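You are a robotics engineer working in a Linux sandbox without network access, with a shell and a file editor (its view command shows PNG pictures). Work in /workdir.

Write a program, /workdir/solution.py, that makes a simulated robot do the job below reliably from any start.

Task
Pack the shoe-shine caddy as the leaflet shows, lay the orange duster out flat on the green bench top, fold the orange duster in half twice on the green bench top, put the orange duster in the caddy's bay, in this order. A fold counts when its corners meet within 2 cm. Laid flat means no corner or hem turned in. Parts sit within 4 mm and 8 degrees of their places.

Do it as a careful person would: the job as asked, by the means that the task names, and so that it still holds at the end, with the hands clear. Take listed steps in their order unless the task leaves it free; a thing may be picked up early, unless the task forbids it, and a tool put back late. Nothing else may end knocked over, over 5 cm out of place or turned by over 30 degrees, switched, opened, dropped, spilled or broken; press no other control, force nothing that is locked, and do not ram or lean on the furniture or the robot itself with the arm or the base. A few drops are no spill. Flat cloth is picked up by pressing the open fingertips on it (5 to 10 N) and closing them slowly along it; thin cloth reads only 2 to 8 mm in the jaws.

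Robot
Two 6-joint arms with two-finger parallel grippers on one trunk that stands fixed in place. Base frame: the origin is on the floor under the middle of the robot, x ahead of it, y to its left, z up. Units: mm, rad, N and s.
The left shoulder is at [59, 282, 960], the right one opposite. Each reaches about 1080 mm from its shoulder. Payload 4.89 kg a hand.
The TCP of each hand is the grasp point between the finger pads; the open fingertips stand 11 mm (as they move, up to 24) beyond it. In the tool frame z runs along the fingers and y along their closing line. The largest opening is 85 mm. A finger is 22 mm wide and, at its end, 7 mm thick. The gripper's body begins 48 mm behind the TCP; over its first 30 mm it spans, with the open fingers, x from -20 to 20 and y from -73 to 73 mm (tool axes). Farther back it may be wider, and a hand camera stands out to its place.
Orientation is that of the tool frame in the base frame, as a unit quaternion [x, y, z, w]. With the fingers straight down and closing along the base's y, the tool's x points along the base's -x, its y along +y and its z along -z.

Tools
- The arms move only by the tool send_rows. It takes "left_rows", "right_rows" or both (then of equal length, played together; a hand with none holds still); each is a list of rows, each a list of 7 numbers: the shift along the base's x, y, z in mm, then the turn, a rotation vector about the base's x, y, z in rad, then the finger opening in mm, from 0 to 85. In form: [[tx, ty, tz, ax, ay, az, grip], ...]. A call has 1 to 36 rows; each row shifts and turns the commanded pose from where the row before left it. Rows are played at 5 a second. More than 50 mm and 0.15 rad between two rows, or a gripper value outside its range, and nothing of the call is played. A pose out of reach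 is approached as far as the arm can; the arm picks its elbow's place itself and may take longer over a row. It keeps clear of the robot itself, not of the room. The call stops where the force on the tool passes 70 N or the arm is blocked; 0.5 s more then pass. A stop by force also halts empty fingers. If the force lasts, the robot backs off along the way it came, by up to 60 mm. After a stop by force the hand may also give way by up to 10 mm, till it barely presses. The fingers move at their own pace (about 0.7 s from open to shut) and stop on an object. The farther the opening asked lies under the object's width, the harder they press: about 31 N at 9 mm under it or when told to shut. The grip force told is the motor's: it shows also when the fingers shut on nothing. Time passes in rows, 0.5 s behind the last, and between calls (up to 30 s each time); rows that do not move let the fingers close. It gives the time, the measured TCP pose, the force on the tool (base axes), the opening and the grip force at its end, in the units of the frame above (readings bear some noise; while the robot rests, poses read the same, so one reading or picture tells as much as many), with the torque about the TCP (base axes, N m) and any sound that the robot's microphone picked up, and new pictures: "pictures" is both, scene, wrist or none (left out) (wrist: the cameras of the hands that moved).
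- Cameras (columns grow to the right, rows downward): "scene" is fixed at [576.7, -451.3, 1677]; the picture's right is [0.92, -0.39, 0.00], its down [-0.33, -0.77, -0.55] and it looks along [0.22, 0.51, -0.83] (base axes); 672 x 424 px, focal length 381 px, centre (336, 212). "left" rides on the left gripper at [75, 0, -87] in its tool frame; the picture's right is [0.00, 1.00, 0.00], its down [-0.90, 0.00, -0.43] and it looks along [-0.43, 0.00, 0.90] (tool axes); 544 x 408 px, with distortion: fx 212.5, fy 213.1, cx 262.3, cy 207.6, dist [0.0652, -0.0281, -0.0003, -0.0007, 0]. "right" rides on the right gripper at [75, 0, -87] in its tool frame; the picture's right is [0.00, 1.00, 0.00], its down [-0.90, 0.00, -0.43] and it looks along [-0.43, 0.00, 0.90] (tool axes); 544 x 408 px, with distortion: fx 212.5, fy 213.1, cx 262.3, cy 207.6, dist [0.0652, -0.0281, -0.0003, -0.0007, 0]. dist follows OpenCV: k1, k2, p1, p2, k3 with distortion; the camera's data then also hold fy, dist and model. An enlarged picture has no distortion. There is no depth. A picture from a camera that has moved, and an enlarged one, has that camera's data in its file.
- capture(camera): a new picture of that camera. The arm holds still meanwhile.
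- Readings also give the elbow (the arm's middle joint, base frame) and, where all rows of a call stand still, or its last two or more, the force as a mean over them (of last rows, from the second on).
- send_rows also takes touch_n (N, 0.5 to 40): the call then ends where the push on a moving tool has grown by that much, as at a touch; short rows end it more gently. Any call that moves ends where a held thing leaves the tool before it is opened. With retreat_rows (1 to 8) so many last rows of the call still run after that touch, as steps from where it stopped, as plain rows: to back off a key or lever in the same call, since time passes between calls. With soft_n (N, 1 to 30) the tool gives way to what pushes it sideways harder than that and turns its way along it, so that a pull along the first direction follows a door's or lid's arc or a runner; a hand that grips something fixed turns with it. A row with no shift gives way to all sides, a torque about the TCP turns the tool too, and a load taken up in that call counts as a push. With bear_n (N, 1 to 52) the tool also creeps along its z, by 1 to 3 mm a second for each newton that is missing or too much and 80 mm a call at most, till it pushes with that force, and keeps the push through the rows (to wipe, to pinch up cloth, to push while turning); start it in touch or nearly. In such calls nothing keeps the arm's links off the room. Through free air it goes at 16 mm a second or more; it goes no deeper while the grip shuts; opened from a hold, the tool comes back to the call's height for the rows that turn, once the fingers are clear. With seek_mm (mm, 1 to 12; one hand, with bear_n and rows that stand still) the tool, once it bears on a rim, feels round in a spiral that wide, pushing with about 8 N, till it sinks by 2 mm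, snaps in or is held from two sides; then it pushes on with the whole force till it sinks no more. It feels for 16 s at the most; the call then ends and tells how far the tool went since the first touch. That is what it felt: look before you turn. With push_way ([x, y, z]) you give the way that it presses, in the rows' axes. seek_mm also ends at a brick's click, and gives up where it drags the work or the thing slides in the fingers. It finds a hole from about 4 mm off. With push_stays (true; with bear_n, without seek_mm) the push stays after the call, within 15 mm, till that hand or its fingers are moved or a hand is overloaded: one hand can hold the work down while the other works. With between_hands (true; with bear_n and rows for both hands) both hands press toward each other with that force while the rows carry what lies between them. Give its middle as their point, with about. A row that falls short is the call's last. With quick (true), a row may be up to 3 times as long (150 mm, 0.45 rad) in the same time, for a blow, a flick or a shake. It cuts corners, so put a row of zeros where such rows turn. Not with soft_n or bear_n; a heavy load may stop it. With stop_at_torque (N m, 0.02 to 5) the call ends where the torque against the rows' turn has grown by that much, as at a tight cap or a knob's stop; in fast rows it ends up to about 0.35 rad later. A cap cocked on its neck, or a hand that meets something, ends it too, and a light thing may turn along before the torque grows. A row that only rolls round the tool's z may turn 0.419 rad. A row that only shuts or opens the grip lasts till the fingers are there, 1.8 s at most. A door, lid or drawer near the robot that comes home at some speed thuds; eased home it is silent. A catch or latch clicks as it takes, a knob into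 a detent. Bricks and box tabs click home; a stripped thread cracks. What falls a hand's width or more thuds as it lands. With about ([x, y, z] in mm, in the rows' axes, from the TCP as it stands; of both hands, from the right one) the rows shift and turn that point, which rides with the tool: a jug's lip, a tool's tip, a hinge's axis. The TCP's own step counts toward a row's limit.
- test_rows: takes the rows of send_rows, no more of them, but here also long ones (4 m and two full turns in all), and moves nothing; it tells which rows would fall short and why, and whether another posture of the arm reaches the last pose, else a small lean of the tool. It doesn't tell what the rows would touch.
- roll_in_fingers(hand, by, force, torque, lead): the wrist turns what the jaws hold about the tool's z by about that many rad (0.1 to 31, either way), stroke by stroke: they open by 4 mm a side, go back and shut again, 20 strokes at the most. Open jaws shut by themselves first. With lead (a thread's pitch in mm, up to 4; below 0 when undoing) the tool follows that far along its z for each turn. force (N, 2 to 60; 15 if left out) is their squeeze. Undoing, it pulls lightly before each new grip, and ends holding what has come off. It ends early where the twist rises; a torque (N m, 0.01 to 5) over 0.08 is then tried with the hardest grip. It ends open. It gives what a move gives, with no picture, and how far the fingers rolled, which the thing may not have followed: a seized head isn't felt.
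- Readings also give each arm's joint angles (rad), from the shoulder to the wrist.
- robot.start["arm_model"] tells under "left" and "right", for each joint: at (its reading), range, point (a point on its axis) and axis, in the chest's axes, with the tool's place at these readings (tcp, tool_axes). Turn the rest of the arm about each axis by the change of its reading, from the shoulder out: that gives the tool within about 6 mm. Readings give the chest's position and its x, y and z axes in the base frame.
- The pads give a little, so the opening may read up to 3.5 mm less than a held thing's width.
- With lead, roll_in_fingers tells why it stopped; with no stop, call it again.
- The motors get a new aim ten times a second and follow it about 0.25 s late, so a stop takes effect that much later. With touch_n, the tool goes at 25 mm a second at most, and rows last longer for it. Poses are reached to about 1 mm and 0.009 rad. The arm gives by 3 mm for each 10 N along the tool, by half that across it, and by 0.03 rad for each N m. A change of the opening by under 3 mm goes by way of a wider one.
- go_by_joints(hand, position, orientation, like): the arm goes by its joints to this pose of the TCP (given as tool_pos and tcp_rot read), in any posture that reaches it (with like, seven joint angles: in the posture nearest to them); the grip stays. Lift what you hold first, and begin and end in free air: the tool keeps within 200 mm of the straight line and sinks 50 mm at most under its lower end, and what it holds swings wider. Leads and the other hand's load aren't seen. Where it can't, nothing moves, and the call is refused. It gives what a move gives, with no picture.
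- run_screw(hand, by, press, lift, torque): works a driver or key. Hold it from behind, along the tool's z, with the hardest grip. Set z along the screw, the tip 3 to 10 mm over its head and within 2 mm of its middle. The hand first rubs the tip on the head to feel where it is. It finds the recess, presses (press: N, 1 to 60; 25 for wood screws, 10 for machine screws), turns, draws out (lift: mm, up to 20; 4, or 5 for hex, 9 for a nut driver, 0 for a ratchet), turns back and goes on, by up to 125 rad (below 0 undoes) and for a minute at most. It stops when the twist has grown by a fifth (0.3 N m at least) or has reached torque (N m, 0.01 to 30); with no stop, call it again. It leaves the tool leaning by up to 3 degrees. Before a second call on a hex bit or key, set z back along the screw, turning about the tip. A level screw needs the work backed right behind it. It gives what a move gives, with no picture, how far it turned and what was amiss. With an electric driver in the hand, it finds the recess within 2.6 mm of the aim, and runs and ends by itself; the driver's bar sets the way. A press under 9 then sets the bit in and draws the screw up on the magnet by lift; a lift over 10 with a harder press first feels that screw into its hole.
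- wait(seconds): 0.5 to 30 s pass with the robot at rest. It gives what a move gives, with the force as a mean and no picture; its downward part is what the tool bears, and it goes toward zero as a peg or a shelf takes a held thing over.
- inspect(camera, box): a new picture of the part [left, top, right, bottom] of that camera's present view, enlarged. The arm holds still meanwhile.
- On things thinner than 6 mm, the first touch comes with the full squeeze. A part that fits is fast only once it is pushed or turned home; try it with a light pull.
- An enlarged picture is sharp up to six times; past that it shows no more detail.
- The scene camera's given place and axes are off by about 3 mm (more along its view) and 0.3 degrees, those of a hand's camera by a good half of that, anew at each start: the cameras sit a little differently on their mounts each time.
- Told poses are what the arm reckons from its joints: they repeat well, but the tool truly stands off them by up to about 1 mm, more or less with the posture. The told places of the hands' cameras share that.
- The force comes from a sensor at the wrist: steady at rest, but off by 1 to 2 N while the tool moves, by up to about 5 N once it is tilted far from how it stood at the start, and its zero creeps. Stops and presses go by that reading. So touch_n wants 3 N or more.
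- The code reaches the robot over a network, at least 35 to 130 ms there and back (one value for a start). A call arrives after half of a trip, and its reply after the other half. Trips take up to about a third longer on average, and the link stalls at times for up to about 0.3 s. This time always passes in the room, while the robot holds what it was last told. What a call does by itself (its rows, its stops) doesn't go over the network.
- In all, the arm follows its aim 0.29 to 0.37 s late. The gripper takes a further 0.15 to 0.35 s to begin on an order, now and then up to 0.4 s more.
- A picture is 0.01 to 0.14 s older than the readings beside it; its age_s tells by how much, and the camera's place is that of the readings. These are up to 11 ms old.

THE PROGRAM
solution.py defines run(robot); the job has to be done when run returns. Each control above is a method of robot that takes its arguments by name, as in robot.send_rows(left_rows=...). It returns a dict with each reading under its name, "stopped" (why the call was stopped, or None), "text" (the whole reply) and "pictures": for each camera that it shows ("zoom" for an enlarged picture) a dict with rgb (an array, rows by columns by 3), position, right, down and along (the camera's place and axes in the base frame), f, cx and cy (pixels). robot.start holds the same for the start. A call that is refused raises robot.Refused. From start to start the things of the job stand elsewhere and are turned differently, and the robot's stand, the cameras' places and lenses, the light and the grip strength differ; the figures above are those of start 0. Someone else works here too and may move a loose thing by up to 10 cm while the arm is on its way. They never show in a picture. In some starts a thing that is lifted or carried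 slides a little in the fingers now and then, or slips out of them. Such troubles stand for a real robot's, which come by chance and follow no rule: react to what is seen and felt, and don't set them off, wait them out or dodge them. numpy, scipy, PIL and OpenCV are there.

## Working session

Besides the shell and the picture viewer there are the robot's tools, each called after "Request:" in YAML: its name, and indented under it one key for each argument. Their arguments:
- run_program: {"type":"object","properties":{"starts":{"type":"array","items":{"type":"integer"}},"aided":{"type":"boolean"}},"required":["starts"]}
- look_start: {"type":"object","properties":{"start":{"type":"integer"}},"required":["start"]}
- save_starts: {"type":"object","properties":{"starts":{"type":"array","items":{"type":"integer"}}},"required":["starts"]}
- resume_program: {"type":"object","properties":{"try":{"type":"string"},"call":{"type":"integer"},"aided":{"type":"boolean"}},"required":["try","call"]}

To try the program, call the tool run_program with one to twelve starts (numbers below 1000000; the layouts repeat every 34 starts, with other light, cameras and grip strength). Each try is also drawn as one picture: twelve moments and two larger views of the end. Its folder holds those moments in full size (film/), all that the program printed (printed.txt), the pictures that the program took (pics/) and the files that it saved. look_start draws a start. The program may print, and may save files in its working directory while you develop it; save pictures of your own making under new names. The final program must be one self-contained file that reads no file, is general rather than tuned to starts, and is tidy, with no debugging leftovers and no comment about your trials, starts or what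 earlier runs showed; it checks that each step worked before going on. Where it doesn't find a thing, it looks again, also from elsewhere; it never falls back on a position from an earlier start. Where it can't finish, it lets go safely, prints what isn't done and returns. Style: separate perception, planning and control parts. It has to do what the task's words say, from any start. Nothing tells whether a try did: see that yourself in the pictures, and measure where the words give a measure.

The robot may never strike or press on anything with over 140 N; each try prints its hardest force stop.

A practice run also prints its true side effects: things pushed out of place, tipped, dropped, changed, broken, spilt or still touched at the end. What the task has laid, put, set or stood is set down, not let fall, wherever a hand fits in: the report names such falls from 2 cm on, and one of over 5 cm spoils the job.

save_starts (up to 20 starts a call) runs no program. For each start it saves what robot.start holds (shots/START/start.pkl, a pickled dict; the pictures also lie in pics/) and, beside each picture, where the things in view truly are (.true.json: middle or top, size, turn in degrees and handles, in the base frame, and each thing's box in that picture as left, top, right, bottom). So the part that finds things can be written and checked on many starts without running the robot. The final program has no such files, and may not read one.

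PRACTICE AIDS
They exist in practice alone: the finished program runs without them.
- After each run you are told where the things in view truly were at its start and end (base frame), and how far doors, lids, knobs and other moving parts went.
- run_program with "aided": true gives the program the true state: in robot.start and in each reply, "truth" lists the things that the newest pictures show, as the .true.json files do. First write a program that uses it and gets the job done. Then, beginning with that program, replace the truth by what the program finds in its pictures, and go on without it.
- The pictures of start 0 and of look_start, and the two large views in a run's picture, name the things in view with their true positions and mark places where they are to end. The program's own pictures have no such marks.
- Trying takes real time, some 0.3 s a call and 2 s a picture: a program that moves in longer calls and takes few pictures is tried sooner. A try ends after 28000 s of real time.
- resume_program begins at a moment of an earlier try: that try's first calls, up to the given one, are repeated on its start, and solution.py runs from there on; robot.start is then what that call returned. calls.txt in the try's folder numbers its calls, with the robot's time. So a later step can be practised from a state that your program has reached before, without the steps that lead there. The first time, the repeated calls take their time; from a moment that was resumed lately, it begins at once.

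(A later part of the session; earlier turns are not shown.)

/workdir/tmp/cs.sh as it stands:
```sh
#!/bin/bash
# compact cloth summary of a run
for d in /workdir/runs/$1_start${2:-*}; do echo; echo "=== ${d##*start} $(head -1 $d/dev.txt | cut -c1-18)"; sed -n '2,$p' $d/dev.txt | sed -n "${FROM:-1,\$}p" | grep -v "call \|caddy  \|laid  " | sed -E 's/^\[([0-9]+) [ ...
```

```bash
cd /workdir; tmp/cs.sh 111
```

```text
=== 307 bench [630.   0.] 
24 0.3 | l:3 r:- w2.4 w6.4|48 0.49 | l:2 r:1 w2.4 w2.0|77 0.97 in 20 [-24,-4,2,-29] z [0,6,4,0] | l:3 r:0 w2.4 w3.5|99 0.97 in 14 [-21,2,-12,-12] z [17,0,2,16] | wipe -141deg [12]|107 0.97 in 11 [-12,1,-12,-5] z [14,0,3,16] | l:0 r:1 w2.4 w2.9|129 1.0 in 5 [0,4,-4,3] z [4,0,1,16] |FLAT|
 l:3 r:2 w2.4 w2.4|149 0.52 box [281,140] |FOLD1 [20,0,6] [-5,6,1] [-1,1,9] [18,7] True|
157 0.52 box [281,140] |FOLD1 [0,0,0] [5,1,1] [0,1,8] [12,4] True|
 r:- w7.9|170 0.24 box [124,142] |FOLD2 [22,63,75] SPREAD 57 xy 52 [[2,4,0],[-50,4,5],[-33,1,45]] st 13 True|
208 0.24 box [142,122] |FOLD2 [0,73,0] SPREAD 58 xy 51 [[4,-1,0],[1,50,5],[-3,34,45]] st 20 False|
224 0.25 box [148,123] |FOLD2 [0,0,0] SPREAD 86 xy 81 [[4,-1,0],[25,69,1],[27,78,29]] st 23 False|
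its corners do not meet after the second fold|227 0.25 box [150,124] | l:- r:- w1.1 w2.9|LOST|250 0.26 | l:- w5.9|[258 617 r943] weighed [-1. -0.1 -0.4]|264 0.28 | l:- r:- w2.0 w2.9|289 0.51 | l:2 r:1 w0.0 w3.3|LOST|307 0.49 | l:- r:- w3.5 w3.3|329 0.55 | l:3 r:0 w2.4 w2.4|351 0.99 in 13 [-8,-6,-3,0] z [12,0,6,13] | l:2 r:1 w2.4 w2.9|378 1.0 in 5 [-1,-5,2,6] z [0,20,4,0] |GAVE UP KeyError('budget')|real 1399.842875957489|
=== 308 bench [930. 100.] 
24 0.37 | l:- w4.1|[31 66 r90] weighed [-0.3 0.2 -0.6]|37 0.28 | l:1 r:- w2.4 w9.7|64 0.53 | l:2 r:3 w2.4 w2.8|89 0.98 in 11 [3,5,-1,-13] z [0,8,6,10] | wipe -145deg [11]|97 0.99 in 6 [3,5,1,-6] z [0,8,7,10] | l:1 r:0 w2.4 w2.4|124 1.0 in 6 [5,5,6,-3] z [11,9,0,2] |FLAT|
 l:2 r:3 w2.4 w2.4|143 0.52 box [279,139] |FOLD1 [13,0,0] [-1,2,3] [-2,-3,13] [9,8] True|
 l:- w12.5|154 0.32 |FOLD2 [64,35,63] SPREAD 92 xy 91 [[85,36,7],[50,70,9],[85,36,10]] st 44 False|
its corners do not meet after the second fold|157 0.32 | l:- w4.1|[168 384 r584] weighed [-0.9 -0. -0.4]|174 0.24 | l:1 w2.8|[182 419 r642] weighed [-0.5 0. -0.5]|188 0.21 | l:3 w8.4|[195 449 r696] weighed [-0. -0.4 1.3]|201 0.21 | l:- w4.1|[209 482 r763] weighed [-0.4 -0.1 0. ]|215 0.24 | l:1 r:- w2.4 w3.6|242 0.65 | l:- r:- w3.6 w2.8|270 0.81 in 49 [-52,2,-93,-15] z [1,9,2,14] | l:0 r:3 w2.0 w2.8|297 0.98 in 8 [2,5,-9,-5] z [2,4,0,11] |FLAT|
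 l:1 r:2 w2.4 w2.4|317 0.51 box [285,139] |FOLD1 [19,0,0] [-10,8,15] [4,2,15] [15,11] True|
326 0.5 box [285,139] |FOLD1 [7,0,0] [-3,5,10] [3,2,15] [4,12] True|
 l:- w3.6|343 0.5 box [284,140] |FOLD1 [0,0,0] [-3,6,10] [18,0,7] [7,15] True|
 l:- w8.0|354 0.27 box [149,141] |FOLD2 [11,13,0] SPREAD 25 xy 25 [[19,10,0],[-5,1,2],[4,10,16]] st 20 False|
its corners do not meet after the second fold|357 0.27 box [152,143] | l:- w7.6|[364 853 r1313] weighed [-0.7 0.2 -0.3]|372 0.25 box [149,142] | l:2 w8.0|[380 887 r1372] weighed [-0.3 -0.4 0. ]|386 0.35 |GAVE UP KeyError('budget')|real 1396.4355018138885|
=== 309 bench [780.  50.] 
26 0.28 | l:3 r:- w2.0 w3.2|52 0.87 in 48 [-97,-20,3,-15] z [0,0,0,7] | l:2 r:1 w2.4 w0.0|LOST|66 0.86 in 44 [-117,-11,-9,-14] z [0,0,0,7] | l:2 r:3 w2.7 w2.4|92 1.0 in 4 [1,3,0,2] z [0,0,0,0] |FLAT|
 l:1 r:0 w2.4 w2.4|111 0.52 box [279,139] |FOLD1 [18,0,14] [-10,5,14] [-8,-3,20] [17,14] True|
126 0.52 box [281,139] |FOLD1 [0,0,9] [-6,5,10] [-6,-2,18] [11,8] True|
 l:- w8.8|137 0.26 box [137,147] |FOLD2 [0,60,42] SPREAD 25 xy 23 [[-17,6,0],[-21,11,2],[-8,-6,16]] st 13 False|
167 0.26 box [150,132] |FOLD2 [0,89,0] SPREAD 31 xy 31 [[3,21,0],[6,25,2],[-6,-3,2]] st 33 False|
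183 0.26 box [143,134] |FOLD2 [0,0,0] SPREAD 27 xy 27 [[2,19,0],[5,23,2],[-1,-3,3]] st 48 False|
its corners do not meet after the second fold|186 0.26 box [145,135] | l:- w5.3|[194 442 r677] weighed [-0.5 -0.2 -0.3]|200 0.35 | l:- r:- w9.2 w3.6|226 0.79 | l:2 r:- w2.0 w3.2|250 0.79 in 48 [0,-94,-65,-81] z [0,12,19,13] | l:1 r:0 w2.0 w2.4|272 0.98 in 9 [-8,-4,-2,1] z [0,0,13,6] |FLAT|
 l:2 r:3 w2.4 w2.4|291 0.5 box [282,141] |FOLD1 [9,0,24] [-6,-24,0] [-18,-3,16] [46,13] False|
300 0.51 box [284,141] |FOLD1 [9,0,16] [-6,-24,0] [-12,0,11] [47,14] False|
308 0.51 box [284,140] |FOLD1 [23,0,15] [-5,-23,0] [-12,0,11] [45,13] False|
 l:2 r:0 w1.5 w9.2|its corners do not meet after the first fold|333 0.96 in 10 [3,-30,-1,2] z [2,2,7,1] | l:1 r:0 w2.4 w2.4|355 1.0 in 10 [-4,-8,3,4] z [3,0,15,2] |FLAT|
 l:2 r:3 w2.0 w2.4|374 0.52 box [283,140] |FOLD1 [0,0,26] [-4,4,16] [13,1,0] [5,28] False|
383 0.52 box [283,140] |FOLD1 [0,0,18] [-3,4,16] [12,-3,0] [4,18] True|
391 0.52 box [282,139] |FOLD1 [0,0,11] [-2,6,16] [11,-4,1] [3,16] True|
 l:- w5.6|402 0.27 box [142,142] |GAVE UP KeyError('budget')|real 1356.6794130802155|
=== 310 bench [730. 100.] 
24 0.3 | l:0 r:- w3.0 w1.9|51 0.4 | l:0 r:2 w1.9 w2.2|79 0.56 | l:1 r:2 w2.2 w2.2|101 0.98 in 14 [-3,1,-16,-15] z [6,11,3,0] | l:0 r:3 w2.2 w2.2|123 0.97 in 22 [-1,6,-30,-26] z [3,0,0,19] | wipe -143deg [22]|131 1.0 in 10 [2,4,-10,-5] z [3,0,0,20] | l:0 r:1 w2.2 w2.2|153 0.99 in 18 [-5,1,-13,-14] z [9,0,1,0] | wipe 35deg [18]|161 0.99 in 18 [-3,1,-12,-13] z [9,0,1,0] | wipe 35deg [18]|170 0.99 in 18 [-3,1,-14,-13] z [9,0,1,0] | l:3 r:2 w3.0 w2.2|195 0.87 in 42 [1,-18,-46,-58] z [0,6,15,1] | l:0 r:1 w2.2 w8.5|222 1.0 in 10 [-6,1,-5,1] z [9,0,1,0] |FLAT|
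 l:3 r:2 w2.2 w3.0|242 0.51 box [282,138] |FOLD1 [12,0,0] [-14,0,14] [0,-9,12] [14,6] True|
 r:- w5.9|255 0.23 |FOLD2 [57,89,56] SPREAD 70 xy 70 [[-67,11,3],[3,7,6],[-51,8,14]] st 20 False|
its corners do not meet after the second fold|258 0.23 | l:2 w5.2|[265 656 r925] weighed [-0.6 -0.2 0.5]|271 0.35 | l:0 r:- w2.2 w3.3|298 0.5 | l:0 r:2 w2.2 w0.0|LOST|315 0.53 | l:0 r:2 w2.2 w2.2|340 0.52 | l:3 r:2 w2.2 w2.2|363 0.98 in 13 [1,-8,-8,-10] z [1,15,0,18] | wipe 139deg [13]|371 0.99 in 6 [0,-7,-1,-1] z [1,15,0,16] |FLAT|
 l:0 r:1 w2.2 w8.5|390 0.51 box [139,282] |GAVE UP KeyError('budget')|real 1402.5138292312622|
=== 311 bench [880.  50.] 
24 0.44 | l:0 r:2 w2.9 w2.3|49 0.43 | l:1 r:2 w2.9 w1.2|LOST|68 0.3 | l:- r:- w2.9 w2.9|87 0.61 | l:2 r:- w2.3 w3.2|113 0.84 in 48 [-87,-46,-18,-78] z [7,6,10,22] | l:3 r:0 w2.0 w2.0|135 1.0 in 7 [-5,3,-1,-6] z [4,5,0,0] |FLAT|
 l:2 r:1 w2.3 w2.3|155 0.52 box [278,138] |FOLD1 [7,0,33] [-3,-3,10] [-28,-20,17] [13,37] False|
169 0.52 box [280,137] |FOLD1 [7,0,0] [-3,-3,10] [0,2,6] [12,5] True|
 l:- w8.1|180 0.27 box [139,139] |FOLD2 [0,40,29] SPREAD 52 xy 40 [[-1,30,3],[3,3,5],[-31,23,34]] st 46 False|
210 0.27 box [139,140] |FOLD2 [0,0,0] SPREAD 23 xy 23 [[3,2,2],[0,23,3],[-3,9,19]] st 13 True|
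220 0.25 box [140,132] |PUSHED SPREAD 35 xy 26 [[5,-12,4],[-5,-26,23],[0,-2,24]] st 23 turn 0.44 by [-208,50] off [1,8] -0.13 over 32 32 z -5|SCOOPED SPREAD 28 xy 27 l w4.9 lean 1.35 psi -0.92 depth [26,20,32,5]| drawn SPREAD 27 xy 19 4.9|232 0.26 box [137,139] |STOWED SPREAD 23 xy 23 [[15,-18,1],[12,-5,4],[4,-15,16]] turn 0.1 low 34 wall -10 box [137,139] mis 14 skew 3 st 7 True True|DONE|
238 0.26 box [138,140] | l:- w7.5|[248 604 r936] weighed [-0.4 0.4 0. ]|255 0.24 | l:- w3.2|[265 647 r1035] weighed [-0.1 -0.2 0.6]|271 0.2 | l:- w9.3|[278 678 r1099] weighed [-0.6 -0.4 0.1]|284 0.28 box [162,184] | l:2 r:- w10.4 w2.9|309 0.34 | l:- r:- w7.2 w3.2|336 0.4 | l:3 r:- w2.3 w2.9|364 0.48 |GAVE UP KeyError('budget')|real 1439.478064775467|
=== 312 bench [580. 150.] 
24 0.26 box [157,171] | l:- w2.0|[31 72 r98] weighed [-1. -0.6 -0.1]|37 0.38 | l:0 r:2 w3.6 w2.4|64 0.42 | l:1 r:2 w2.4 w2.0|86 0.99 in 6 [-3,2,0,1] z [4,11,6,0] |FLAT|
 l:0 r:3 w2.4 w2.4|105 0.51 box [280,139] |FOLD1 [0,0,0] [-2,2,1] [-4,-3,4] [13,4] True|
 l:- w5.2|116 0.23 |FOLD2 [54,42,18] SPREAD 59 xy 56 [[-6,0,1],[-53,13,19],[-47,17,20]] st 47 False|
its corners do not meet after the second fold|119 0.23 | l:1 r:- w2.4 w3.6|135 0.24 | l:- r:- w2.4 w5.6|160 0.51 | l:3 r:2 w2.0 w2.8|189 0.89 in 40 [6,6,1,-105] z [5,0,11,2] | l:0 r:1 w2.4 w2.4|211 1.0 in 4 [1,-4,4,0] z [12,17,6,0] |FLAT|
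 l:3 r:2 w2.4 w2.4|231 0.5 box [136,282] |FOLD1 [16,0,21] [-17,11,14] [-5,-2,5] [7,27] False|
247 0.5 box [137,283] |FOLD1 [11,0,14] [-9,7,19] [0,-1,1] [5,16] True|
255 0.5 box [137,283] |FOLD1 [11,0,13] [-9,6,19] [-1,-1,2] [6,14] True|
 l:- w4.8|266 0.25 box [141,138] |FOLD2 [81,88,0] SPREAD 117 xy 116 [[-6,3,14],[-97,72,17],[-1,4,18]] st 11 True|
296 0.27 box [140,143] |FOLD2 [0,0,0] SPREAD 13 xy 9 [[-1,0,9],[-3,5,10],[-1,9,10]] st 4 True|
306 0.27 box [142,140] |PUSHED SPREAD 14 xy 9 [[-6,0,10],[-2,-1,10],[-7,5,11]] st 3 turn 0.00 by [-172,167] off [2,-3] 0.03 over 25 -59 z 0|312 0.27 box [140,141] |PUSHED SPREAD 14 xy 10 [[-6,1,10],[-8,6,10],[-2,-1,10]] st 14 turn -0.33 by [-21,-25] off [-4,-1] -0.00 over 47 -66 z 0|SCOOPED SPREAD 13 xy 9 l w6.0 lean 1.35 psi -0.29 depth [-48,-53,-57,-49]| drawn SPREAD 35 xy 32 4.8|324 0.26 box [144,141] |STOWED SPREAD 37 xy 30 [[-9,21,19],[-16,24,22],[-10,28,22]] turn -2.1 low 34 wall -4 box [144,141] mis 3 skew 0 st 4 True True|DONE|
330 0.26 box [145,143] | l:- w6.8|[340 906 r1355] weighed [-0.2 0.7 -0.8]|347 0.25 |GAVE UP KeyError('budget')|real 1394.2815506458282|
=== 313 bench [830.  50.] 
24 0.3 | l:3 r:0 w2.3 w6.5|48 0.62 | l:3 r:2 w2.3 w2.0|73 0.98 in 7 [-6,-4,0,-2] z [2,1,19,11] |FLAT|
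 l:0 r:1 w2.0 w2.3|94 0.52 box [279,139] |FOLD1 [0,0,12] [-3,2,10] [-7,-7,11] [3,8] True|
 l:- w3.2|113 0.51 box [277,139] |FOLD1 [0,0,0] [-2,2,10] [-3,-5,9] [5,5] True|
 l:- w7.2|124 0.24 |FOLD2 [31,41,88] SPREAD 69 xy 64 [[-10,-4,4],[-63,12,26],[-47,25,43]] st 35 False|
its corners do not meet after the second fold|127 0.24 | l:2 w8.5|[134 302 r511] weighed [ 0.5 -0.4 2.2]|140 0.23 | l:- w4.3|[147 332 r585] weighed [-0.3 -0.1 0.1]|153 0.28 | l:3 r:- w1.6 w3.6|LOST|173 0.24 | l:- r:0 w0.0 w2.9|LOST|189 0.28 | l:1 r:- w3.2 w4.3|215 0.51 | l:2 r:3 w2.3 w2.3|241 0.96 in 10 [1,-17,-6,-2] z [5,5,15,11] |FLAT|
 l:1 r:0 w2.3 w2.3|the duster is not to be seen|299 0.51 box [279,138] | l:- r:- w0.0 w6.8|LOST|318 0.51 box [281,139] | l:- r:- w3.2 w8.5|340 0.42 | l:- r:- w2.3 w2.3|363 0.45 box [284,134] |GAVE UP KeyError('budget')|real 1386.99551820755|
=== 315 bench [630. 100.] 
24 0.29 | l:0 r:- w2.5 w2.5|50 0.49 | l:1 r:2 w2.9 w2.5|79 0.97 in 13 [1,-3,-19,-13] z [6,10,0,0] | l:0 r:3 w2.9 w2.9|110 0.99 in 9 [4,2,-13,-7] z [10,0,0,23] |FLAT|
 l:1 r:2 w4.0 w2.5|131 0.51 box [277,135] |FOLD1 [0,0,0] [-3,2,4] [1,3,2] [6,4] True|
 l:- w6.5|142 0.27 box [150,137] |FOLD2 [0,0,46] SPREAD 22 xy 17 [[-13,2,1],[-17,4,3],[-12,10,16]] st 37 False|
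159 0.28 box [148,138] |FOLD2 [0,0,0] SPREAD 25 xy 25 [[21,-2,0],[-4,2,3],[7,5,4]] st 7 False|
its corners do not meet after the second fold|161 0.28 box [150,140] | l:- w8.4|[169 397 r662] weighed [-0.3 -0.2 0.7]|175 0.25 box [139,146] | l:- w4.4|[182 428 r722] weighed [-0.6 -0.3 0. ]|188 0.18 | l:3 r:- w0.0 w0.0|LOST|202 0.18 | l:- w8.4|[209 494 r832] weighed [-0.7 0. 0.5]|215 0.28 | l:- w2.9|[223 526 r895] weighed [-0.7 -0.5 0.5]|229 0.24 | l:- w5.5|[236 554 r947] weighed [-0.4 -0.1 0.1]|242 0.23 | l:- w4.0|[249 584 r1015] weighed [-0.8 -0.1 -0.1]|255 0.3 | l:- r:- w2.9 w3.2|282 0.49 | l:0 r:3 w2.9 w5.5|LOST|304 0.3 | l:- r:2 w3.6 w2.1|330 0.37 |GAVE UP KeyError('budget')|real 1394.84188914299|
=== 316 bench [830. 100.] 
24 0.34 | l:3 r:2 w2.5 w2.5|48 0.91 in 18 [5,-1,-25,2] z [0,2,9,0] | l:0 r:1 w2.5 w2.5|74 1.0 in 7 [0,6,4,3] z [6,3,4,6] |FLAT|
 l:3 r:2 w3.2 w2.5|96 0.51 box [278,136] |FOLD1 [0,0,29] [-1,8,1] [-25,1,19] [7,29] False|
110 0.52 box [279,136] |FOLD1 [0,0,0] [-2,9,2] [-4,2,9] [7,7] True|
 l:- w3.2|127 0.52 box [278,138] |FOLD1 [0,0,0] [-1,8,2] [4,2,7] [6,7] True|
 l:- w3.2|144 0.51 box [278,138] |FOLD1 [0,0,0] [-1,8,1] [6,2,8] [6,8] True|
 l:- w3.5|the jaws do not get both layers|163 0.51 box [279,138] | l:- r:- w2.5 w4.0|189 0.51 box [277,148] | l:0 r:1 w10.5 w2.0|211 1.0 in 6 [3,-6,3,0] z [15,0,0,3] |FLAT|
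 l:3 r:2 w2.5 w2.5|231 0.52 box [280,137] |FOLD1 [18,0,22] [-17,10,9] [-15,-3,25] [3,22] False|
245 0.52 box [280,137] |FOLD1 [12,0,10] [-12,4,13] [-4,-2,20] [3,10] True|
 l:- w3.5|263 0.52 box [280,137] |FOLD1 [14,0,0] [-11,4,13] [22,7,5] [2,9] True|
271 0.52 box [279,138] |FOLD1 [8,0,0] [-8,3,13] [20,6,4] [3,8] True|
 l:- w4.8|282 0.26 box [140,140] |FOLD2 [65,62,0] SPREAD 87 xy 82 [[-2,3,10],[2,1,17],[-59,63,31]] st 5 True|
312 0.27 box [141,141] |FOLD2 [0,0,0] SPREAD 9 xy 7 [[0,0,3],[7,-1,5],[5,1,7]] st 4 True|
322 0.27 box [140,143] |PUSHED SPREAD 8 xy 7 [[1,0,2],[7,-3,4],[3,-3,5]] st 8 turn 0.48 by [-150,25] off [6,2] -0.04 over 33 30 z -12|SCOOPED SPREAD 8 xy 8 l w4.5 lean 1.35 psi -0.58 depth [27,32,35,28]| drawn SPREAD 7 xy 4 4.5|334 0.26 box [140,139] |STOWED SPREAD 9 xy 8 [[0,5,5],[-5,0,7],[3,2,7]] turn -0.2 low 34 wall -8 box [140,139] mis 5 skew -3 st 6 True True|DONE|
340 0.26 box [141,141] | l:- w12.8|[350 780 r1115] weighed [-0.4 0.1 -0. ]|357 0.36 | l:2 r:1 w6.8 w2.8|376 0.75 | l:3 r:0 w2.5 w2.5|399 1.0 in 9 [-2,-5,3,-2] z [11,8,0,1] |FLAT|
 l:2 r:1 w2.0 w2.5|420 0.51 box [280,140] |FOLD1 [0,0,0] [-12,4,18] [-2,12,1] [10,5] True|
 l:- w5.2|431 0.27 box [140,139] |GAVE UP KeyError('budget')|real 1384.828378200531|
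=== 317 bench [980.   0.] 
24 0.33 | l:0 r:2 w4.9 w2.0|LOST|43 0.33 | l:2 r:0 w2.0 w7.9|68 0.55 | l:3 r:0 w2.3 w1.6|92 0.97 in 9 [-8,-3,0,-1] z [1,1,6,11] |FLAT|
 l:2 r:1 w2.3 w2.3|112 0.5 box [277,139] |FOLD1 [0,0,21] [0,-6,0] [-11,-6,17] [4,23] False|
121 0.51 box [276,139] |FOLD1 [0,0,0] [0,-6,1] [-2,-6,6] [6,8] False|
 l:3 r:1 w5.9 w2.3|its corners do not meet after the first fold|151 0.48 | l:2 r:1 w0.0 w2.3|LOST|168 0.46 | l:2 r:1 w0.0 w2.9|LOST|182 0.45 | l:- r:- w3.2 w3.2|219 0.42 | l:- r:- w2.3 w2.9|247 0.72 | l:- r:- w6.5 w3.6|272 0.8 in 50 [-75,-22,-123,-12] z [0,5,0,0] | l:3 r:0 w2.9 w2.3|294 0.97 in 16 [-4,-3,-19,-17] z [8,8,4,19] | wipe 143deg [16]|302 0.98 in 9 [-4,-3,-7,-8] z [8,8,4,21] | l:1 r:0 w2.9 w2.3|328 0.99 in 17 [-5,-7,-14,-18] z [8,13,0,0] | wipe -42deg [17]|336 0.99 in 17 [-5,-7,-16,-20] z [8,13,0,0] |GAVE UP KeyError('budget')|real 1350.8418254852295|
=== 319 bench [930. 150.] 
24 0.46 | l:3 r:2 w2.6 w0.0|LOST|42 0.45 | l:0 r:2 w2.6 w1.9|70 0.42 | l:- r:2 w2.6 w2.9|93 0.43 | l:1 r:- w0.0 w2.9|LOST|108 0.42 | l:- w3.2|[115 272 r416] weighed [-0.4 -0.4 0.1]|121 0.3 | l:0 r:- w2.6 w3.8|146 0.4 | l:0 r:1 w1.9 w1.9|170 0.96 in 6 [-9,-1,-6,-7] z [12,9,6,10] | l:2 r:1 w2.6 w1.9|198 1.0 in 6 [-4,2,-3,-2] z [8,10,14,0] |FLAT|
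 l:3 r:0 w2.6 w2.9|219 0.51 box [279,139] |FOLD1 [0,0,0] [-4,-1,10] [4,-4,4] [6,9] True|
 l:- w8.3|230 0.27 box [143,138] |FOLD2 [0,14,0] SPREAD 14 xy 13 [[2,0,3],[11,6,5],[-2,4,9]] st 12 True|
238 0.27 box [142,138] |FOLD2 [0,0,0] SPREAD 18 xy 15 [[10,5,2],[2,0,2],[-4,-1,11]] st 11 True|
248 0.28 box [143,140] |PUSHED SPREAD 17 xy 16 [[2,-1,2],[7,-2,3],[-7,-9,11]] st 14 turn 0.80 by [-139,50] off [6,0] -0.03 over 34 34 z -7|SCOOPED SPREAD 15 xy 15 l w4.8 lean 1.35 psi -0.57 depth [35,28,28,30]| drawn SPREAD 16 xy 15 4.8|260 0.26 |STOWED SPREAD 19 xy 19 [[0,4,3],[-17,-5,4],[1,0,4]] turn -0.2 low 34 wall 12 box [247,184] mis 113 skew 0 st 13 False False|it does not lie folded in the bay|262 0.26 | l:- w8.3|[275 675 r1013] weighed [-2.5 -1.4 -5.3]|the jaws caught something else with it|282 0.26 | l:- w7.0|[294 713 r1052] weighed [ 0.4 2. -6.4]|the jaws caught something else with it|309 0.26 | l:- w4.5|[321 766 r1110] weighed [-0.8 0.1 -0. ]|328 0.26 | l:- w4.5|[335 801 r1172] weighed [0.1 0.2 0.1]|343 0.29 | l:- r:0 w2.6 w1.9|367 0.34 | l:- w2.6|[374 899 r1324] weighed [-0.1 -0.4 0.4]|380 0.35 | l:3 r:0 w2.9 w4.5|408 0.25 |GAVE UP KeyError('budget')|real 1446.089536190033|
=== 323 bench [780. 150.] 
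24 0.27 box [170,158] | l:0 r:1 w2.4 w0.0|LOST|38 0.29 box [188,166] | l:0 r:- w2.4 w2.9|66 0.33 | l:- r:1 w2.9 w1.9|92 0.73 | l:1 r:2 w2.9 w2.4|118 0.96 in 14 [2,-28,-5,2] z [4,15,0,0] | l:0 r:3 w2.4 w2.4|141 0.98 in 12 [3,-15,-7,0] z [4,0,9,13] | l:3 r:2 w2.4 w2.4|169 1.0 in 4 [6,-3,-3,4] z [3,0,12,5] |FLAT|
 l:0 r:1 w2.4 w1.7|192 0.52 box [291,142] |FOLD1 [0,0,0] [7,19,1] [19,-18,7] [12,35] False|
 l:3 r:1 w2.4 w2.4|its corners do not meet after the first fold|219 0.94 in 22 [-5,-25,-1,-1] z [7,10,0,0] | l:3 r:2 w1.9 w2.4|244 1.0 in 5 [5,0,0,1] z [0,0,8,5] |FLAT|
 l:0 r:1 w1.7 w2.4|264 0.52 box [280,138] |FOLD1 [10,0,25] [-10,0,9] [-21,-3,12] [11,21] True|
273 0.53 box [280,138] |FOLD1 [0,0,7] [-9,-1,9] [-5,0,9] [9,9] True|
 l:- w5.5|284 0.27 box [142,143] |FOLD2 [0,11,0] SPREAD 16 xy 15 [[-11,-7,0],[-10,-4,1],[-5,7,5]] st 12 True|
the duster is not to be seen|GAVE UP Trouble('the duster is not to be seen')|real 1048.1043045520782|
```

```bash
cd /workdir; cat src/j_cloth.py
```

```text
# ======================================================================================
# The job: the duster
# ======================================================================================

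class ClothHands:
    """What the hands do with cloth: pinch, carry, release, wipe and pat."""

    def __init__(self, place):
        self.place, self.hands, self.arms = place, place.hands, place.arms
        self.misses = dict.fromkeys(HANDS, 0)  # pinches in a row that each hand has lost
        self.unloaded = {}  # the force on each hand before it last came down

    def press_down(self, openings, force, **options):
        for _ in range(3):
            self.hands.work_jaws({hand: [opening] * 4 for hand, opening in openings.items()},
                                 bear_n=force, push_way=DOWN, **options)
            if min(self.hands.force(hand)[2] for hand in openings) > 0.6 * force:
                break

    def set_on(self, handling):
        """Bring the fingertips down on the cloth, and press."""
        hands, grips = self.hands, handling.grips
        openings = {hand: pinch.opening for hand, pinch in handling.pinches.items()}
        self.place.bring({hand: hover(self.arms[hand], grip) for hand, grip in grips.items()}, max(openings.values()))
        hands.move({hand: [grip.moved(25 * UP)] for hand, grip in grips.items()}, opening=openings, rest=2)
        self.unloaded = {hand: hands.force(hand) for hand in grips}
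        hands.move({hand: [grip.moved(3 * UP)] for hand, grip in grips.items()}, step=8, touch_n=10)
        self.press_down(openings, handling.force)

    def slide_jaws(self, handling, last, step):
        """Change the openings while pressing down. The inner fingertips stay where they are."""
        count = 1 + int(min(abs(pinch.opening - last) for pinch in handling.pinches.values()) / step)
        rows = {}
        for hand, pinch in handling.pinches.items():
            widths = np.linspace(pinch.opening, last, count)
            rows[hand] = np.array([[*pinch.inward * (a - b) / 2, fingertip(b) - fingertip(a),
                                    *left_of(pinch.inward) * (pinch.roll(a) - pinch.roll(b)), 0, b]
                                   for a, b in zip(widths, widths[1:])])
        self.hands.send(rows, bear_n=handling.force, push_way=DOWN)

    def take(self, handling):
        """Press the open fingertips on the cloth and close them along it."""
        hands, grips = self.hands, handling.grips
        note("plan", None, handling)
        self.set_on(handling)
        self.slide_jaws(handling, 9.0, 3.3)
        hands.work_jaws({hand: [0] for hand in grips})
        for _ in range(3):
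            if min(hands.squeeze(hand) for hand in grips) < 12:
                hands.send({hand: np.tile([0, 0, 0.4, 0, 0, 0, 0], (4, 1)) for hand in grips})
        note("pinched", None, handling)
        self.check_hold(grips)

    def push(self, handling):
        """Set the open fingers down beside the cloth, just clear of the bench, and lead them along their path."""
        ((hand, grip),) = handling.grips.items()
        self.place.travel(hand, hover(self.arms[hand], grip), handling.pinches[hand].opening)
        self.place.follow({hand: [grip.moved(25 * UP)]})
        self.place.follow({hand: [grip]}, step=8, touch_n=6)
        self.place.follow(handling.paths, step=12, rest=1)

    def scoop_up(self, scoop):
        """Slip a finger under the overhanging corner, and bring the other one down on it."""
        hands, hand = self.hands, scoop.hand
        above, beside, *beneath = scoop.approach
        self.place.travel(hand, above, scoop.WIDE)
        self.place.follow({hand: [beside]}, step=25, rest=1)
        if hands.move({hand: beneath}, step=10, touch_n=8):
            hands.move({hand: [beneath[0], beside, above]}, step=25)
            raise Trouble("the finger does not get past the bench's edge")
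        widths = np.linspace(scoop.WIDE, 8, 10)
        rows = [[*scoop.pose(b).pos - scoop.pose(a).pos, 0, 0, 0, b] for a, b in zip(widths, widths[1:])]
        hands.send({hand: np.array(rows)})
        hands.work_jaws({hand: [0]})
        note("scooped", None, scoop)
        self.check_hold([hand])

    def weigh(self, handling):
        """Lift a little, and let go again if more than cloth hangs from the jaws."""
        hands, (hand,) = self.hands, handling.grips
        low = hands.pose(hand)
        hands.move({hand: [low.moved(12 * UP)]}, step=6, rest=3)
        note("weighed", None, hands.force(hand) - self.unloaded[hand])
        if np.linalg.norm(hands.force(hand) - self.unloaded[hand]) > 3.5:
            hands.move({hand: [low.moved(2 * UP)]}, step=5)
            hands.work_jaws({hand: [40, 40]})
            raise Trouble("the jaws caught something else with it")

    def stroke(self, handling):
        if handling:
            self.set_on(handling)
            self.slide_jaws(handling, STROKE["wide"], 6.0)
            self.draw_back(handling.grips)

    def stroke_on(self, rims, outward, z=CLOTH_Z):
        """Stroke out what the hands have just let go."""
        self.stroke(plan_strokes(self.arms, self.place.scene, rims, outward, {hand: self.hands.pose(hand) for hand in rims}, z))

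    def stroke_out(self, rim, outward, depth, z=CLOTH_Z):
        """Stroke out a flap that falls short of a point of the rim by so much."""
        for back in (0,) if depth < 27 else (min(2 * depth - 45, 35), 0):
            near = {hand: self.hands.pose(hand) for hand in HANDS}
            self.stroke(plan_stroke(self.arms, self.place.scene, rim - back * outward, outward, z, near))

    def check_hold(self, hands):
        empty = [hand for hand in hands if not self.hands.holds(hand)]
        for hand in empty:
            self.misses[hand] += 1
        if empty:
            raise Trouble("it is not in the jaws")

    def carry(self, paths, step=35):
        try:
            self.place.follow(paths, step=step, rest=2)
        finally:
            self.check_hold(paths)

    def draw_back(self, hands):
        """Draw the fingers back along themselves."""
        poses = {hand: self.hands.pose(hand) for hand in hands}
        self.hands.move({hand: [pose.moved(-50 * pose.rot[:, 2])] for hand, pose in poses.items()}, step=17)

    def release(self, hands):
        self.hands.work_jaws({hand: [27, 27] for hand in hands})
        self.draw_back(hands)

    def unpinch(self, handling):
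        """Open the jaws as they were closed, so that the ruck between them lies down again, and lift them."""
        hands, rows = self.hands, {}
        for hand, pinch in handling.pinches.items():
            inward = turn2(hands.pose(hand).yaw - handling.grips[hand].yaw) @ pinch.inward
            rows[hand] = np.array([[*-inward * pinch.opening / 8, 0, 0, 0, 0, share * pinch.opening]
                                   for share in (0.3, 0.55, 0.8, 1.05)])
        hands.send(rows)
        hands.move({hand: [hands.pose(hand).moved(30 * UP)] for hand in rows}, step=15)
        for hand in rows:
            self.place.rise(hand, 60)

    def let_go(self, site):
        """Set down whatever the jaws still hold, and lift the hands clear."""
        hands = self.hands
        if holding := [hand for hand in HANDS if hands.holds(hand)]:
            hand = max(holding, key=hands.width)
            hands.work_jaws({other(hand): [40, 40]})
            if hands.pose(hand).pos[2] > BENCH_Z + 70:
                self.place.rise(other(hand), 60)
                self.place.park(other(hand))
                hands.move({hand: plan_lowering(self.arms, self.place.scene, site, hand, hands.pose(hand))}, step=35, rest=2)
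        hands.work_jaws({hand: [40, 40] for hand in HANDS})
        for hand in HANDS:
            if hands.pose(hand).pos[2] < BENCH_Z + 100:
                self.place.rise(hand, 80)


class Folder:
    """Lays the duster flat, folds it twice and puts it in the bay."""

    ROUNDS, SPREADS = 10, 24

    def __init__(self, place):
        self.place, self.hands, self.scene, self.arms = place, place.hands, place.scene, place.arms
        self.cloth = ClothHands(place)
        self.expected = out_of(self.scene.caddy, (-30, 290, 0))[:2]
        self.site = None
        self.slack = 0.0  # a fold is judged less strictly each time that it has to be done over

    def look(self, thickness=2.0):
        """Find the duster, first where it should be."""
        spots = [self.expected] + [out_of(self.scene.caddy, (x, y, 0))[:2] for x, y in
                                   ((-30, 290), (-30, -290), (-60, 0), (-30, 560), (220, 400), (-30, -480), (220, -380))]
        for spot in spots:
            for distance in (420, 490):
                hand = self.place.nearer_hand(spot)
                aim = spot + 0.1 * distance * unit(self.arms[hand].base[:2] - spot)
                sights = self.place.look(hand, aim, distance) or self.place.look(other(hand), aim, distance)
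                duster = find_duster(sights[0], self.scene, self.scene.floor_at(spot) + thickness) if sights else None
                if duster is None:
                    break
                self.scene.bench = find_front_edge(sights[0], self.scene)
                self.expected = spot = duster.middle
                if duster.whole or distance > 420:
                    note("seen", None, duster)
                    return duster
        raise Trouble("the duster is not to be seen")

    def recover(self, trouble):
        print(f"duster: {trouble}; looking again")
        self.cloth.let_go(self.site)

    def stretch(self, yaws, station):
        """Draw the hands apart till the cloth between them is taut; gives their span then."""
        hands, site = self.hands, self.site
        across = at(left_of(heading(site.yaw)), 0)

        def span():
            return (tip_of(hands.pose("left")) - tip_of(hands.pose("right"))) @ across

        def pull():
            return (hands.force("right") - hands.force("left")) @ across / 2

        slack = pull()
        for _ in range(6):
            paths = site.paths(self.arms, yaws, min(span() + 90, 375), [station])
            if span() > 370 or not paths_are_clear(self.arms, self.scene, paths, 0):
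                break
            hands.move(paths, step=2.5, touch_n=3)
            hands.work_jaws({hand: [0, 0, 0] for hand in HANDS})
            self.cloth.check_hold(HANDS)
            if pull() - slack > 1.5:
                return span() - (pull() - slack - 1.0) / 0.6
        return span()

    def spread(self, handling):
        site, cloth = self.site, self.cloth
        cloth.take(handling)
        cloth.carry({hand: path[:1 - len(site.DRAW)] for hand, path in handling.paths.items()})
        self.expected, cloth.misses = site.middle, dict.fromkeys(HANDS, 0)
        yaws = {hand: path[-1].yaw for hand, path in handling.paths.items()}
        span = self.stretch(yaws, site.DRAW[0])
        draws = (site.paths(self.arms, yaws, width, site.DRAW) for width in np.arange(span, 90, -20))
        planned = {hand: path[-len(site.DRAW):] for hand, path in handling.paths.items()}
        cloth.carry(next((paths for paths in draws if paths_are_clear(self.arms, self.scene, paths, 30)), planned))
        outward = -heading(site.yaw)
        rims = {hand: tip_of(self.hands.pose(hand))[:2] + 42 * outward for hand in HANDS}
        cloth.release(HANDS)
        if span > 200:
            cloth.stroke_on(rims, outward)

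    def move_over(self, duster):
        """Take the duster up by some spot of its edge, and draw it out over the site."""
        outline = duster.outline
        if not self.scene.side_of(duster.middle):
            self.place.check_caddy(self.place.nearer_hand(duster.middle))
        for tried, i in enumerate(self.place.chance.integers(len(outline), size=40)):
            inward = left_of(unit(outline[(i + 12) % len(outline)] - outline[i - 12]))
            edge = outline[i] + 1.5 * max(tried - 10, 0) * inward
            pinch = Pinch(edge, inward, 50.0, z=self.scene.floor_at(edge) + 2)
            if handling := plan_move(self.arms, self.scene, self.site, pinch):
                self.cloth.take(handling)
                self.cloth.weigh(handling)
                self.cloth.carry(handling.paths)
                self.cloth.unpinch(handling)
                self.expected = self.site.middle
                return
        raise Trouble("it can't be taken up")

    def smooth_out(self, duster, any_flaw):
        """Stroke out the hems and corners that are turned in on top, as the near ones always are, or else any.
        What is tucked under comes on top when the duster is turned over."""
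        for _ in range(2):
            flaws = [flaw for flaw in duster.flaws if flaw.depth > FLAT] if FLAT < duster.turned_in < 30 else []
            if not flaws or not all(any_flaw or flaw.way @ heading(self.site.yaw) < -0.3 or duster.flap_shows(flaw)
                                    for flaw in flaws if flaw.depth > max(flaw.depth for flaw in flaws) - 1):
                break
            flaw = max(flaws, key=lambda flaw: flaw.depth - 4 * flaw.way @ heading(self.site.yaw))
            note("flaw", None, flaw, self.site)
            for rim, depth in flaw.spots:
                if depth > 0.7 * FLAT:
                    self.cloth.stroke_out(rim, flaw.way, depth)
            duster = self.look()
        return duster

    def flatten(self):
        """Spread and wipe the duster till it lies flat; gives the plan of its first fold."""
        best, stale, opened = 0.0, 0, 0
        for count in range(self.SPREADS):
            duster = self.look()
            self.site = self.site or find_site(self.arms, self.scene, duster.middle)
            if self.site is None:
                raise Trouble("there is no room to lay the duster out")
            try:
                duster = self.smooth_out(duster, opened > 1)
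                flat = duster.turned_in <= FLAT + max(count - 10, 0) / 2 and self.scene.on_bench(duster.outline, 0).all()
                if flat and (fold := plan_first_fold(self.arms, self.scene, self.site, duster)):
                    return fold
                best, stale = (duster.share, 0) if duster.share > min(best + 0.03, 0.85) else (best, stale + 1)
                opened = (opened + 1) * duster.open
                spreads = plan_spreads(self.arms, self.scene, self.site, duster, self.cloth.misses, opened % 3 == 2)
                spreads = list(itertools.islice(spreads, 1 + (stale == 2)))
                if spreads and stale < 4:
                    self.spread(spreads[-1])
                else:
                    best = 0.0
                    self.move_over(duster)
            except Trouble as trouble:
                self.recover(trouble)
        raise Trouble("the duster does not lie flat")

    def neaten(self, way, length, thickness):
        """Stroke out what is turned back at the side that has just been folded a way.
        Gives the duster then, and whether that side lies smooth."""
        for last in (False, False, True):
            duster = self.look(thickness)
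            note("neaten", None, duster, way, length, self)
            if duster.misfit(length, DUSTER_SIDE / 2) > 25:
                return duster, False
            rims, outward = duster.lanes(way)
            curls = [duster.curl(rim, outward) for rim in rims]
            if max(curls) < 14 or last:
                return duster, max(curls) < 20
            for rim, curl in zip(rims, curls):
                if curl >= 14:
                    self.cloth.stroke_out(rim, outward, curl, BENCH_Z + thickness)

    def fold_once(self, fold):
        self.cloth.take(fold)
        self.cloth.carry(fold.paths, step=25)
        self.cloth.release(HANDS)
        self.cloth.stroke_on({hand: pinch.edge + DUSTER_SIDE * pinch.inward for hand, pinch in fold.pinches.items()}, fold.way, CLOTH_Z + 1)
        self.expected = self.expected + DUSTER_SIDE / 4 * fold.way

    def take_both_layers(self, spine):
        """Check the first fold, and pinch the halved duster at an end; gives the plan that turns that end over."""
        for _ in range(3):
            duster, smooth = self.neaten(-spine, DUSTER_SIDE, 4)
            if not (smooth and duster.is_halved(-spine, self.slack)):
                if unfolding := plan_unfolding(self.arms, self.scene, self.site, duster, spine):
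                    self.spread(unfolding)
                raise Trouble("its corners do not meet after the first fold")
            fold = next(plan_second_folds(self.arms, self.scene, duster, spine), None)
            if fold is None:
                raise Trouble("the second fold is out of reach")
            self.cloth.take(fold)
            ((hand, pinch),) = fold.pinches.items()
            if self.hands.width(hand) > BOTH_LAYERS:
                return fold
            self.cloth.unpinch(fold)
            self.cloth.stroke_on({hand: pinch.edge}, -fold.way, CLOTH_Z + 1)
        raise Trouble("the jaws do not get both layers")

    def fold_again(self, spine):
        """Fold the halved duster across its spine; gives the packet that it is then."""
        fold = self.take_both_layers(spine)
        self.cloth.carry(fold.paths, step=25)
        note("laid", None, fold)
        self.cloth.release(fold.paths)
        note("turned", None, fold, spine)
        self.expected = self.expected + DUSTER_SIDE / 4 * fold.way
        along = left_of(fold.way) * np.sign(left_of(fold.way) @ spine)
        duster, smooth = self.neaten(fold.way, DUSTER_SIDE / 2, 8)
        if not (smooth and duster.is_quartered(fold.way - along, self.slack)):
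            raise Trouble("its corners do not meet after the second fold")
        return duster.as_packet(np.array([along, -fold.way]))

    def push_to_edge(self, packet):
        """Push the packet till its loose corner overhangs the bench; gives it, and the plan that stows it from there."""
        for _ in range(4):
            push = plan_next_push(self.arms, self.scene, packet)
            if push is None:
                break
            self.cloth.push(push.handling(self.arms, self.scene))
            self.expected = push.result.middle
            duster = self.look(6)
            packet = duster.as_packet(push.result.folds)
            note("pushed", None, duster, packet, push)
            if duster.misfit(DUSTER_SIDE / 2, DUSTER_SIDE / 2) > 35 or max(duster.box[0]) > DUSTER_SIDE / 2 + 16:
                raise Trouble("it has come unfolded")
            if plan := plan_stow(self.arms, self.scene, packet):
                return packet, *plan
        raise Trouble("there is no way to the bay")

    def stow(self, packet):
        """Take the packet off the bench's edge, and lay it in the bay."""
        self.place.check_caddy(self.place.nearer_hand(self.scene.caddy[:2, 3]))
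        packet, scoop, path = self.push_to_edge(packet)
        self.cloth.scoop_up(scoop)
        self.cloth.carry({scoop.hand: path}, step=25)
        note("drawn", None, scoop)
        self.cloth.release([scoop.hand])
        self.expected = out_of(self.scene.caddy, at(BAY.middle, 0))[:2]
        duster = self.look(8)
        note("stowed", None, scoop, path, duster, self)
        loose = -turn2(path[-1].yaw - scoop.yaw) @ packet.inward
        if not (duster.lies_in_bay(self.scene.caddy) and duster.is_quartered(loose, self.slack + 1)):
            raise Trouble("it does not lie folded in the bay")

    def finish(self):
        for _ in range(self.ROUNDS):
            fold = self.flatten()
            note("flat")
            try:
                self.fold_once(fold)
                self.stow(self.fold_again(-fold.way))
                return
            except Trouble as trouble:
                self.recover(trouble)
                self.slack += 0.4
        raise Trouble("the duster is not folded in the bay")
```

```bash
cd /workdir; for r in 109 110 111; do echo == $r; grep -h -B1 "^FOLD2" runs/${r}_start*/dev.txt | grep -v "^--" | cut -c1-170 | head -0; tmp/cs.sh $r | grep -o "[lr]:- w[0-9.]*|[0-9]* 0\.[0-9]*[^|]*|FOLD2[^|]*|" | cut -c1-170; done
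```

```text
== 109
== 110
l:- w6.8|229 0.26 box [137,141] |FOLD2 [0,23,7] SPREAD 42 xy 22 [[-5,19,4],[2,-1,9],[-19,8,37]] True|
l:- w3.2|145 0.31 |FOLD2 [0,89,0] SPREAD 135 xy 135 [[-134,-8,4],[-7,6,10],[-15,-12,16]] False|
l:- w6.4|259 0.27 box [142,140] |FOLD2 [8,34,20] SPREAD 26 xy 23 [[0,0,0],[-6,3,2],[-16,16,13]] True|
l:- w11.5|151 0.28 box [145,141] |FOLD2 [0,19,16] SPREAD 36 xy 30 [[-4,-5,0],[-23,-2,11],[-30,0,19]] False|
l:- w3.7|171 0.24 box [129,141] |FOLD2 [27,55,43] SPREAD 79 xy 68 [[-21,15,1],[-61,35,40],[-45,26,51]] True|
l:- w4.4|142 0.27 box [143,139] |FOLD2 [0,19,0] SPREAD 17 xy 17 [[1,-17,2],[-1,-17,4],[-5,-3,6]] True|
l:- w6.2|121 0.28 box [140,140] |FOLD2 [0,15,16] SPREAD 23 xy 20 [[-10,0,2],[-20,1,11],[-5,8,13]] True|
l:- w6.4|95 0.27 box [143,141] |FOLD2 [0,17,15] SPREAD 22 xy 21 [[4,7,1],[-2,2,2],[-16,-2,5]] True|
l:- w2.3|103 0.26 box [141,139] |FOLD2 [0,67,73] SPREAD 66 xy 50 [[-6,-3,4],[5,13,11],[-40,35,42]] True|
l:- w3.2|117 0.27 box [145,140] |FOLD2 [0,18,15] SPREAD 31 xy 30 [[-13,3,3],[-9,-14,5],[-29,-9,10]] False|
== 111
r:- w7.9|170 0.24 box [124,142] |FOLD2 [22,63,75] SPREAD 57 xy 52 [[2,4,0],[-50,4,5],[-33,1,45]] st 13 True|
l:- w12.5|154 0.32 |FOLD2 [64,35,63] SPREAD 92 xy 91 [[85,36,7],[50,70,9],[85,36,10]] st 44 False|
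l:- w8.0|354 0.27 box [149,141] |FOLD2 [11,13,0] SPREAD 25 xy 25 [[19,10,0],[-5,1,2],[4,10,16]] st 20 False|
l:- w8.8|137 0.26 box [137,147] |FOLD2 [0,60,42] SPREAD 25 xy 23 [[-17,6,0],[-21,11,2],[-8,-6,16]] st 13 False|
r:- w5.9|255 0.23 |FOLD2 [57,89,56] SPREAD 70 xy 70 [[-67,11,3],[3,7,6],[-51,8,14]] st 20 False|
l:- w8.1|180 0.27 box [139,139] |FOLD2 [0,40,29] SPREAD 52 xy 40 [[-1,30,3],[3,3,5],[-31,23,34]] st 46 False|
l:- w5.2|116 0.23 |FOLD2 [54,42,18] SPREAD 59 xy 56 [[-6,0,1],[-53,13,19],[-47,17,20]] st 47 False|
l:- w4.8|266 0.25 box [141,138] |FOLD2 [81,88,0] SPREAD 117 xy 116 [[-6,3,14],[-97,72,17],[-1,4,18]] st 11 True|
l:- w7.2|124 0.24 |FOLD2 [31,41,88] SPREAD 69 xy 64 [[-10,-4,4],[-63,12,26],[-47,25,43]] st 35 False|
l:- w6.5|142 0.27 box [150,137] |FOLD2 [0,0,46] SPREAD 22 xy 17 [[-13,2,1],[-17,4,3],[-12,10,16]] st 37 False|
l:- w4.8|282 0.26 box [140,140] |FOLD2 [65,62,0] SPREAD 87 xy 82 [[-2,3,10],[2,1,17],[-59,63,31]] st 5 True|
l:- w8.3|230 0.27 box [143,138] |FOLD2 [0,14,0] SPREAD 14 xy 13 [[2,0,3],[11,6,5],[-2,4,9]] st 12 True|
l:- w5.5|284 0.27 box [142,143] |FOLD2 [0,11,0] SPREAD 16 xy 15 [[-11,-7,0],[-10,-4,1],[-5,7,5]] st 12 True|
```

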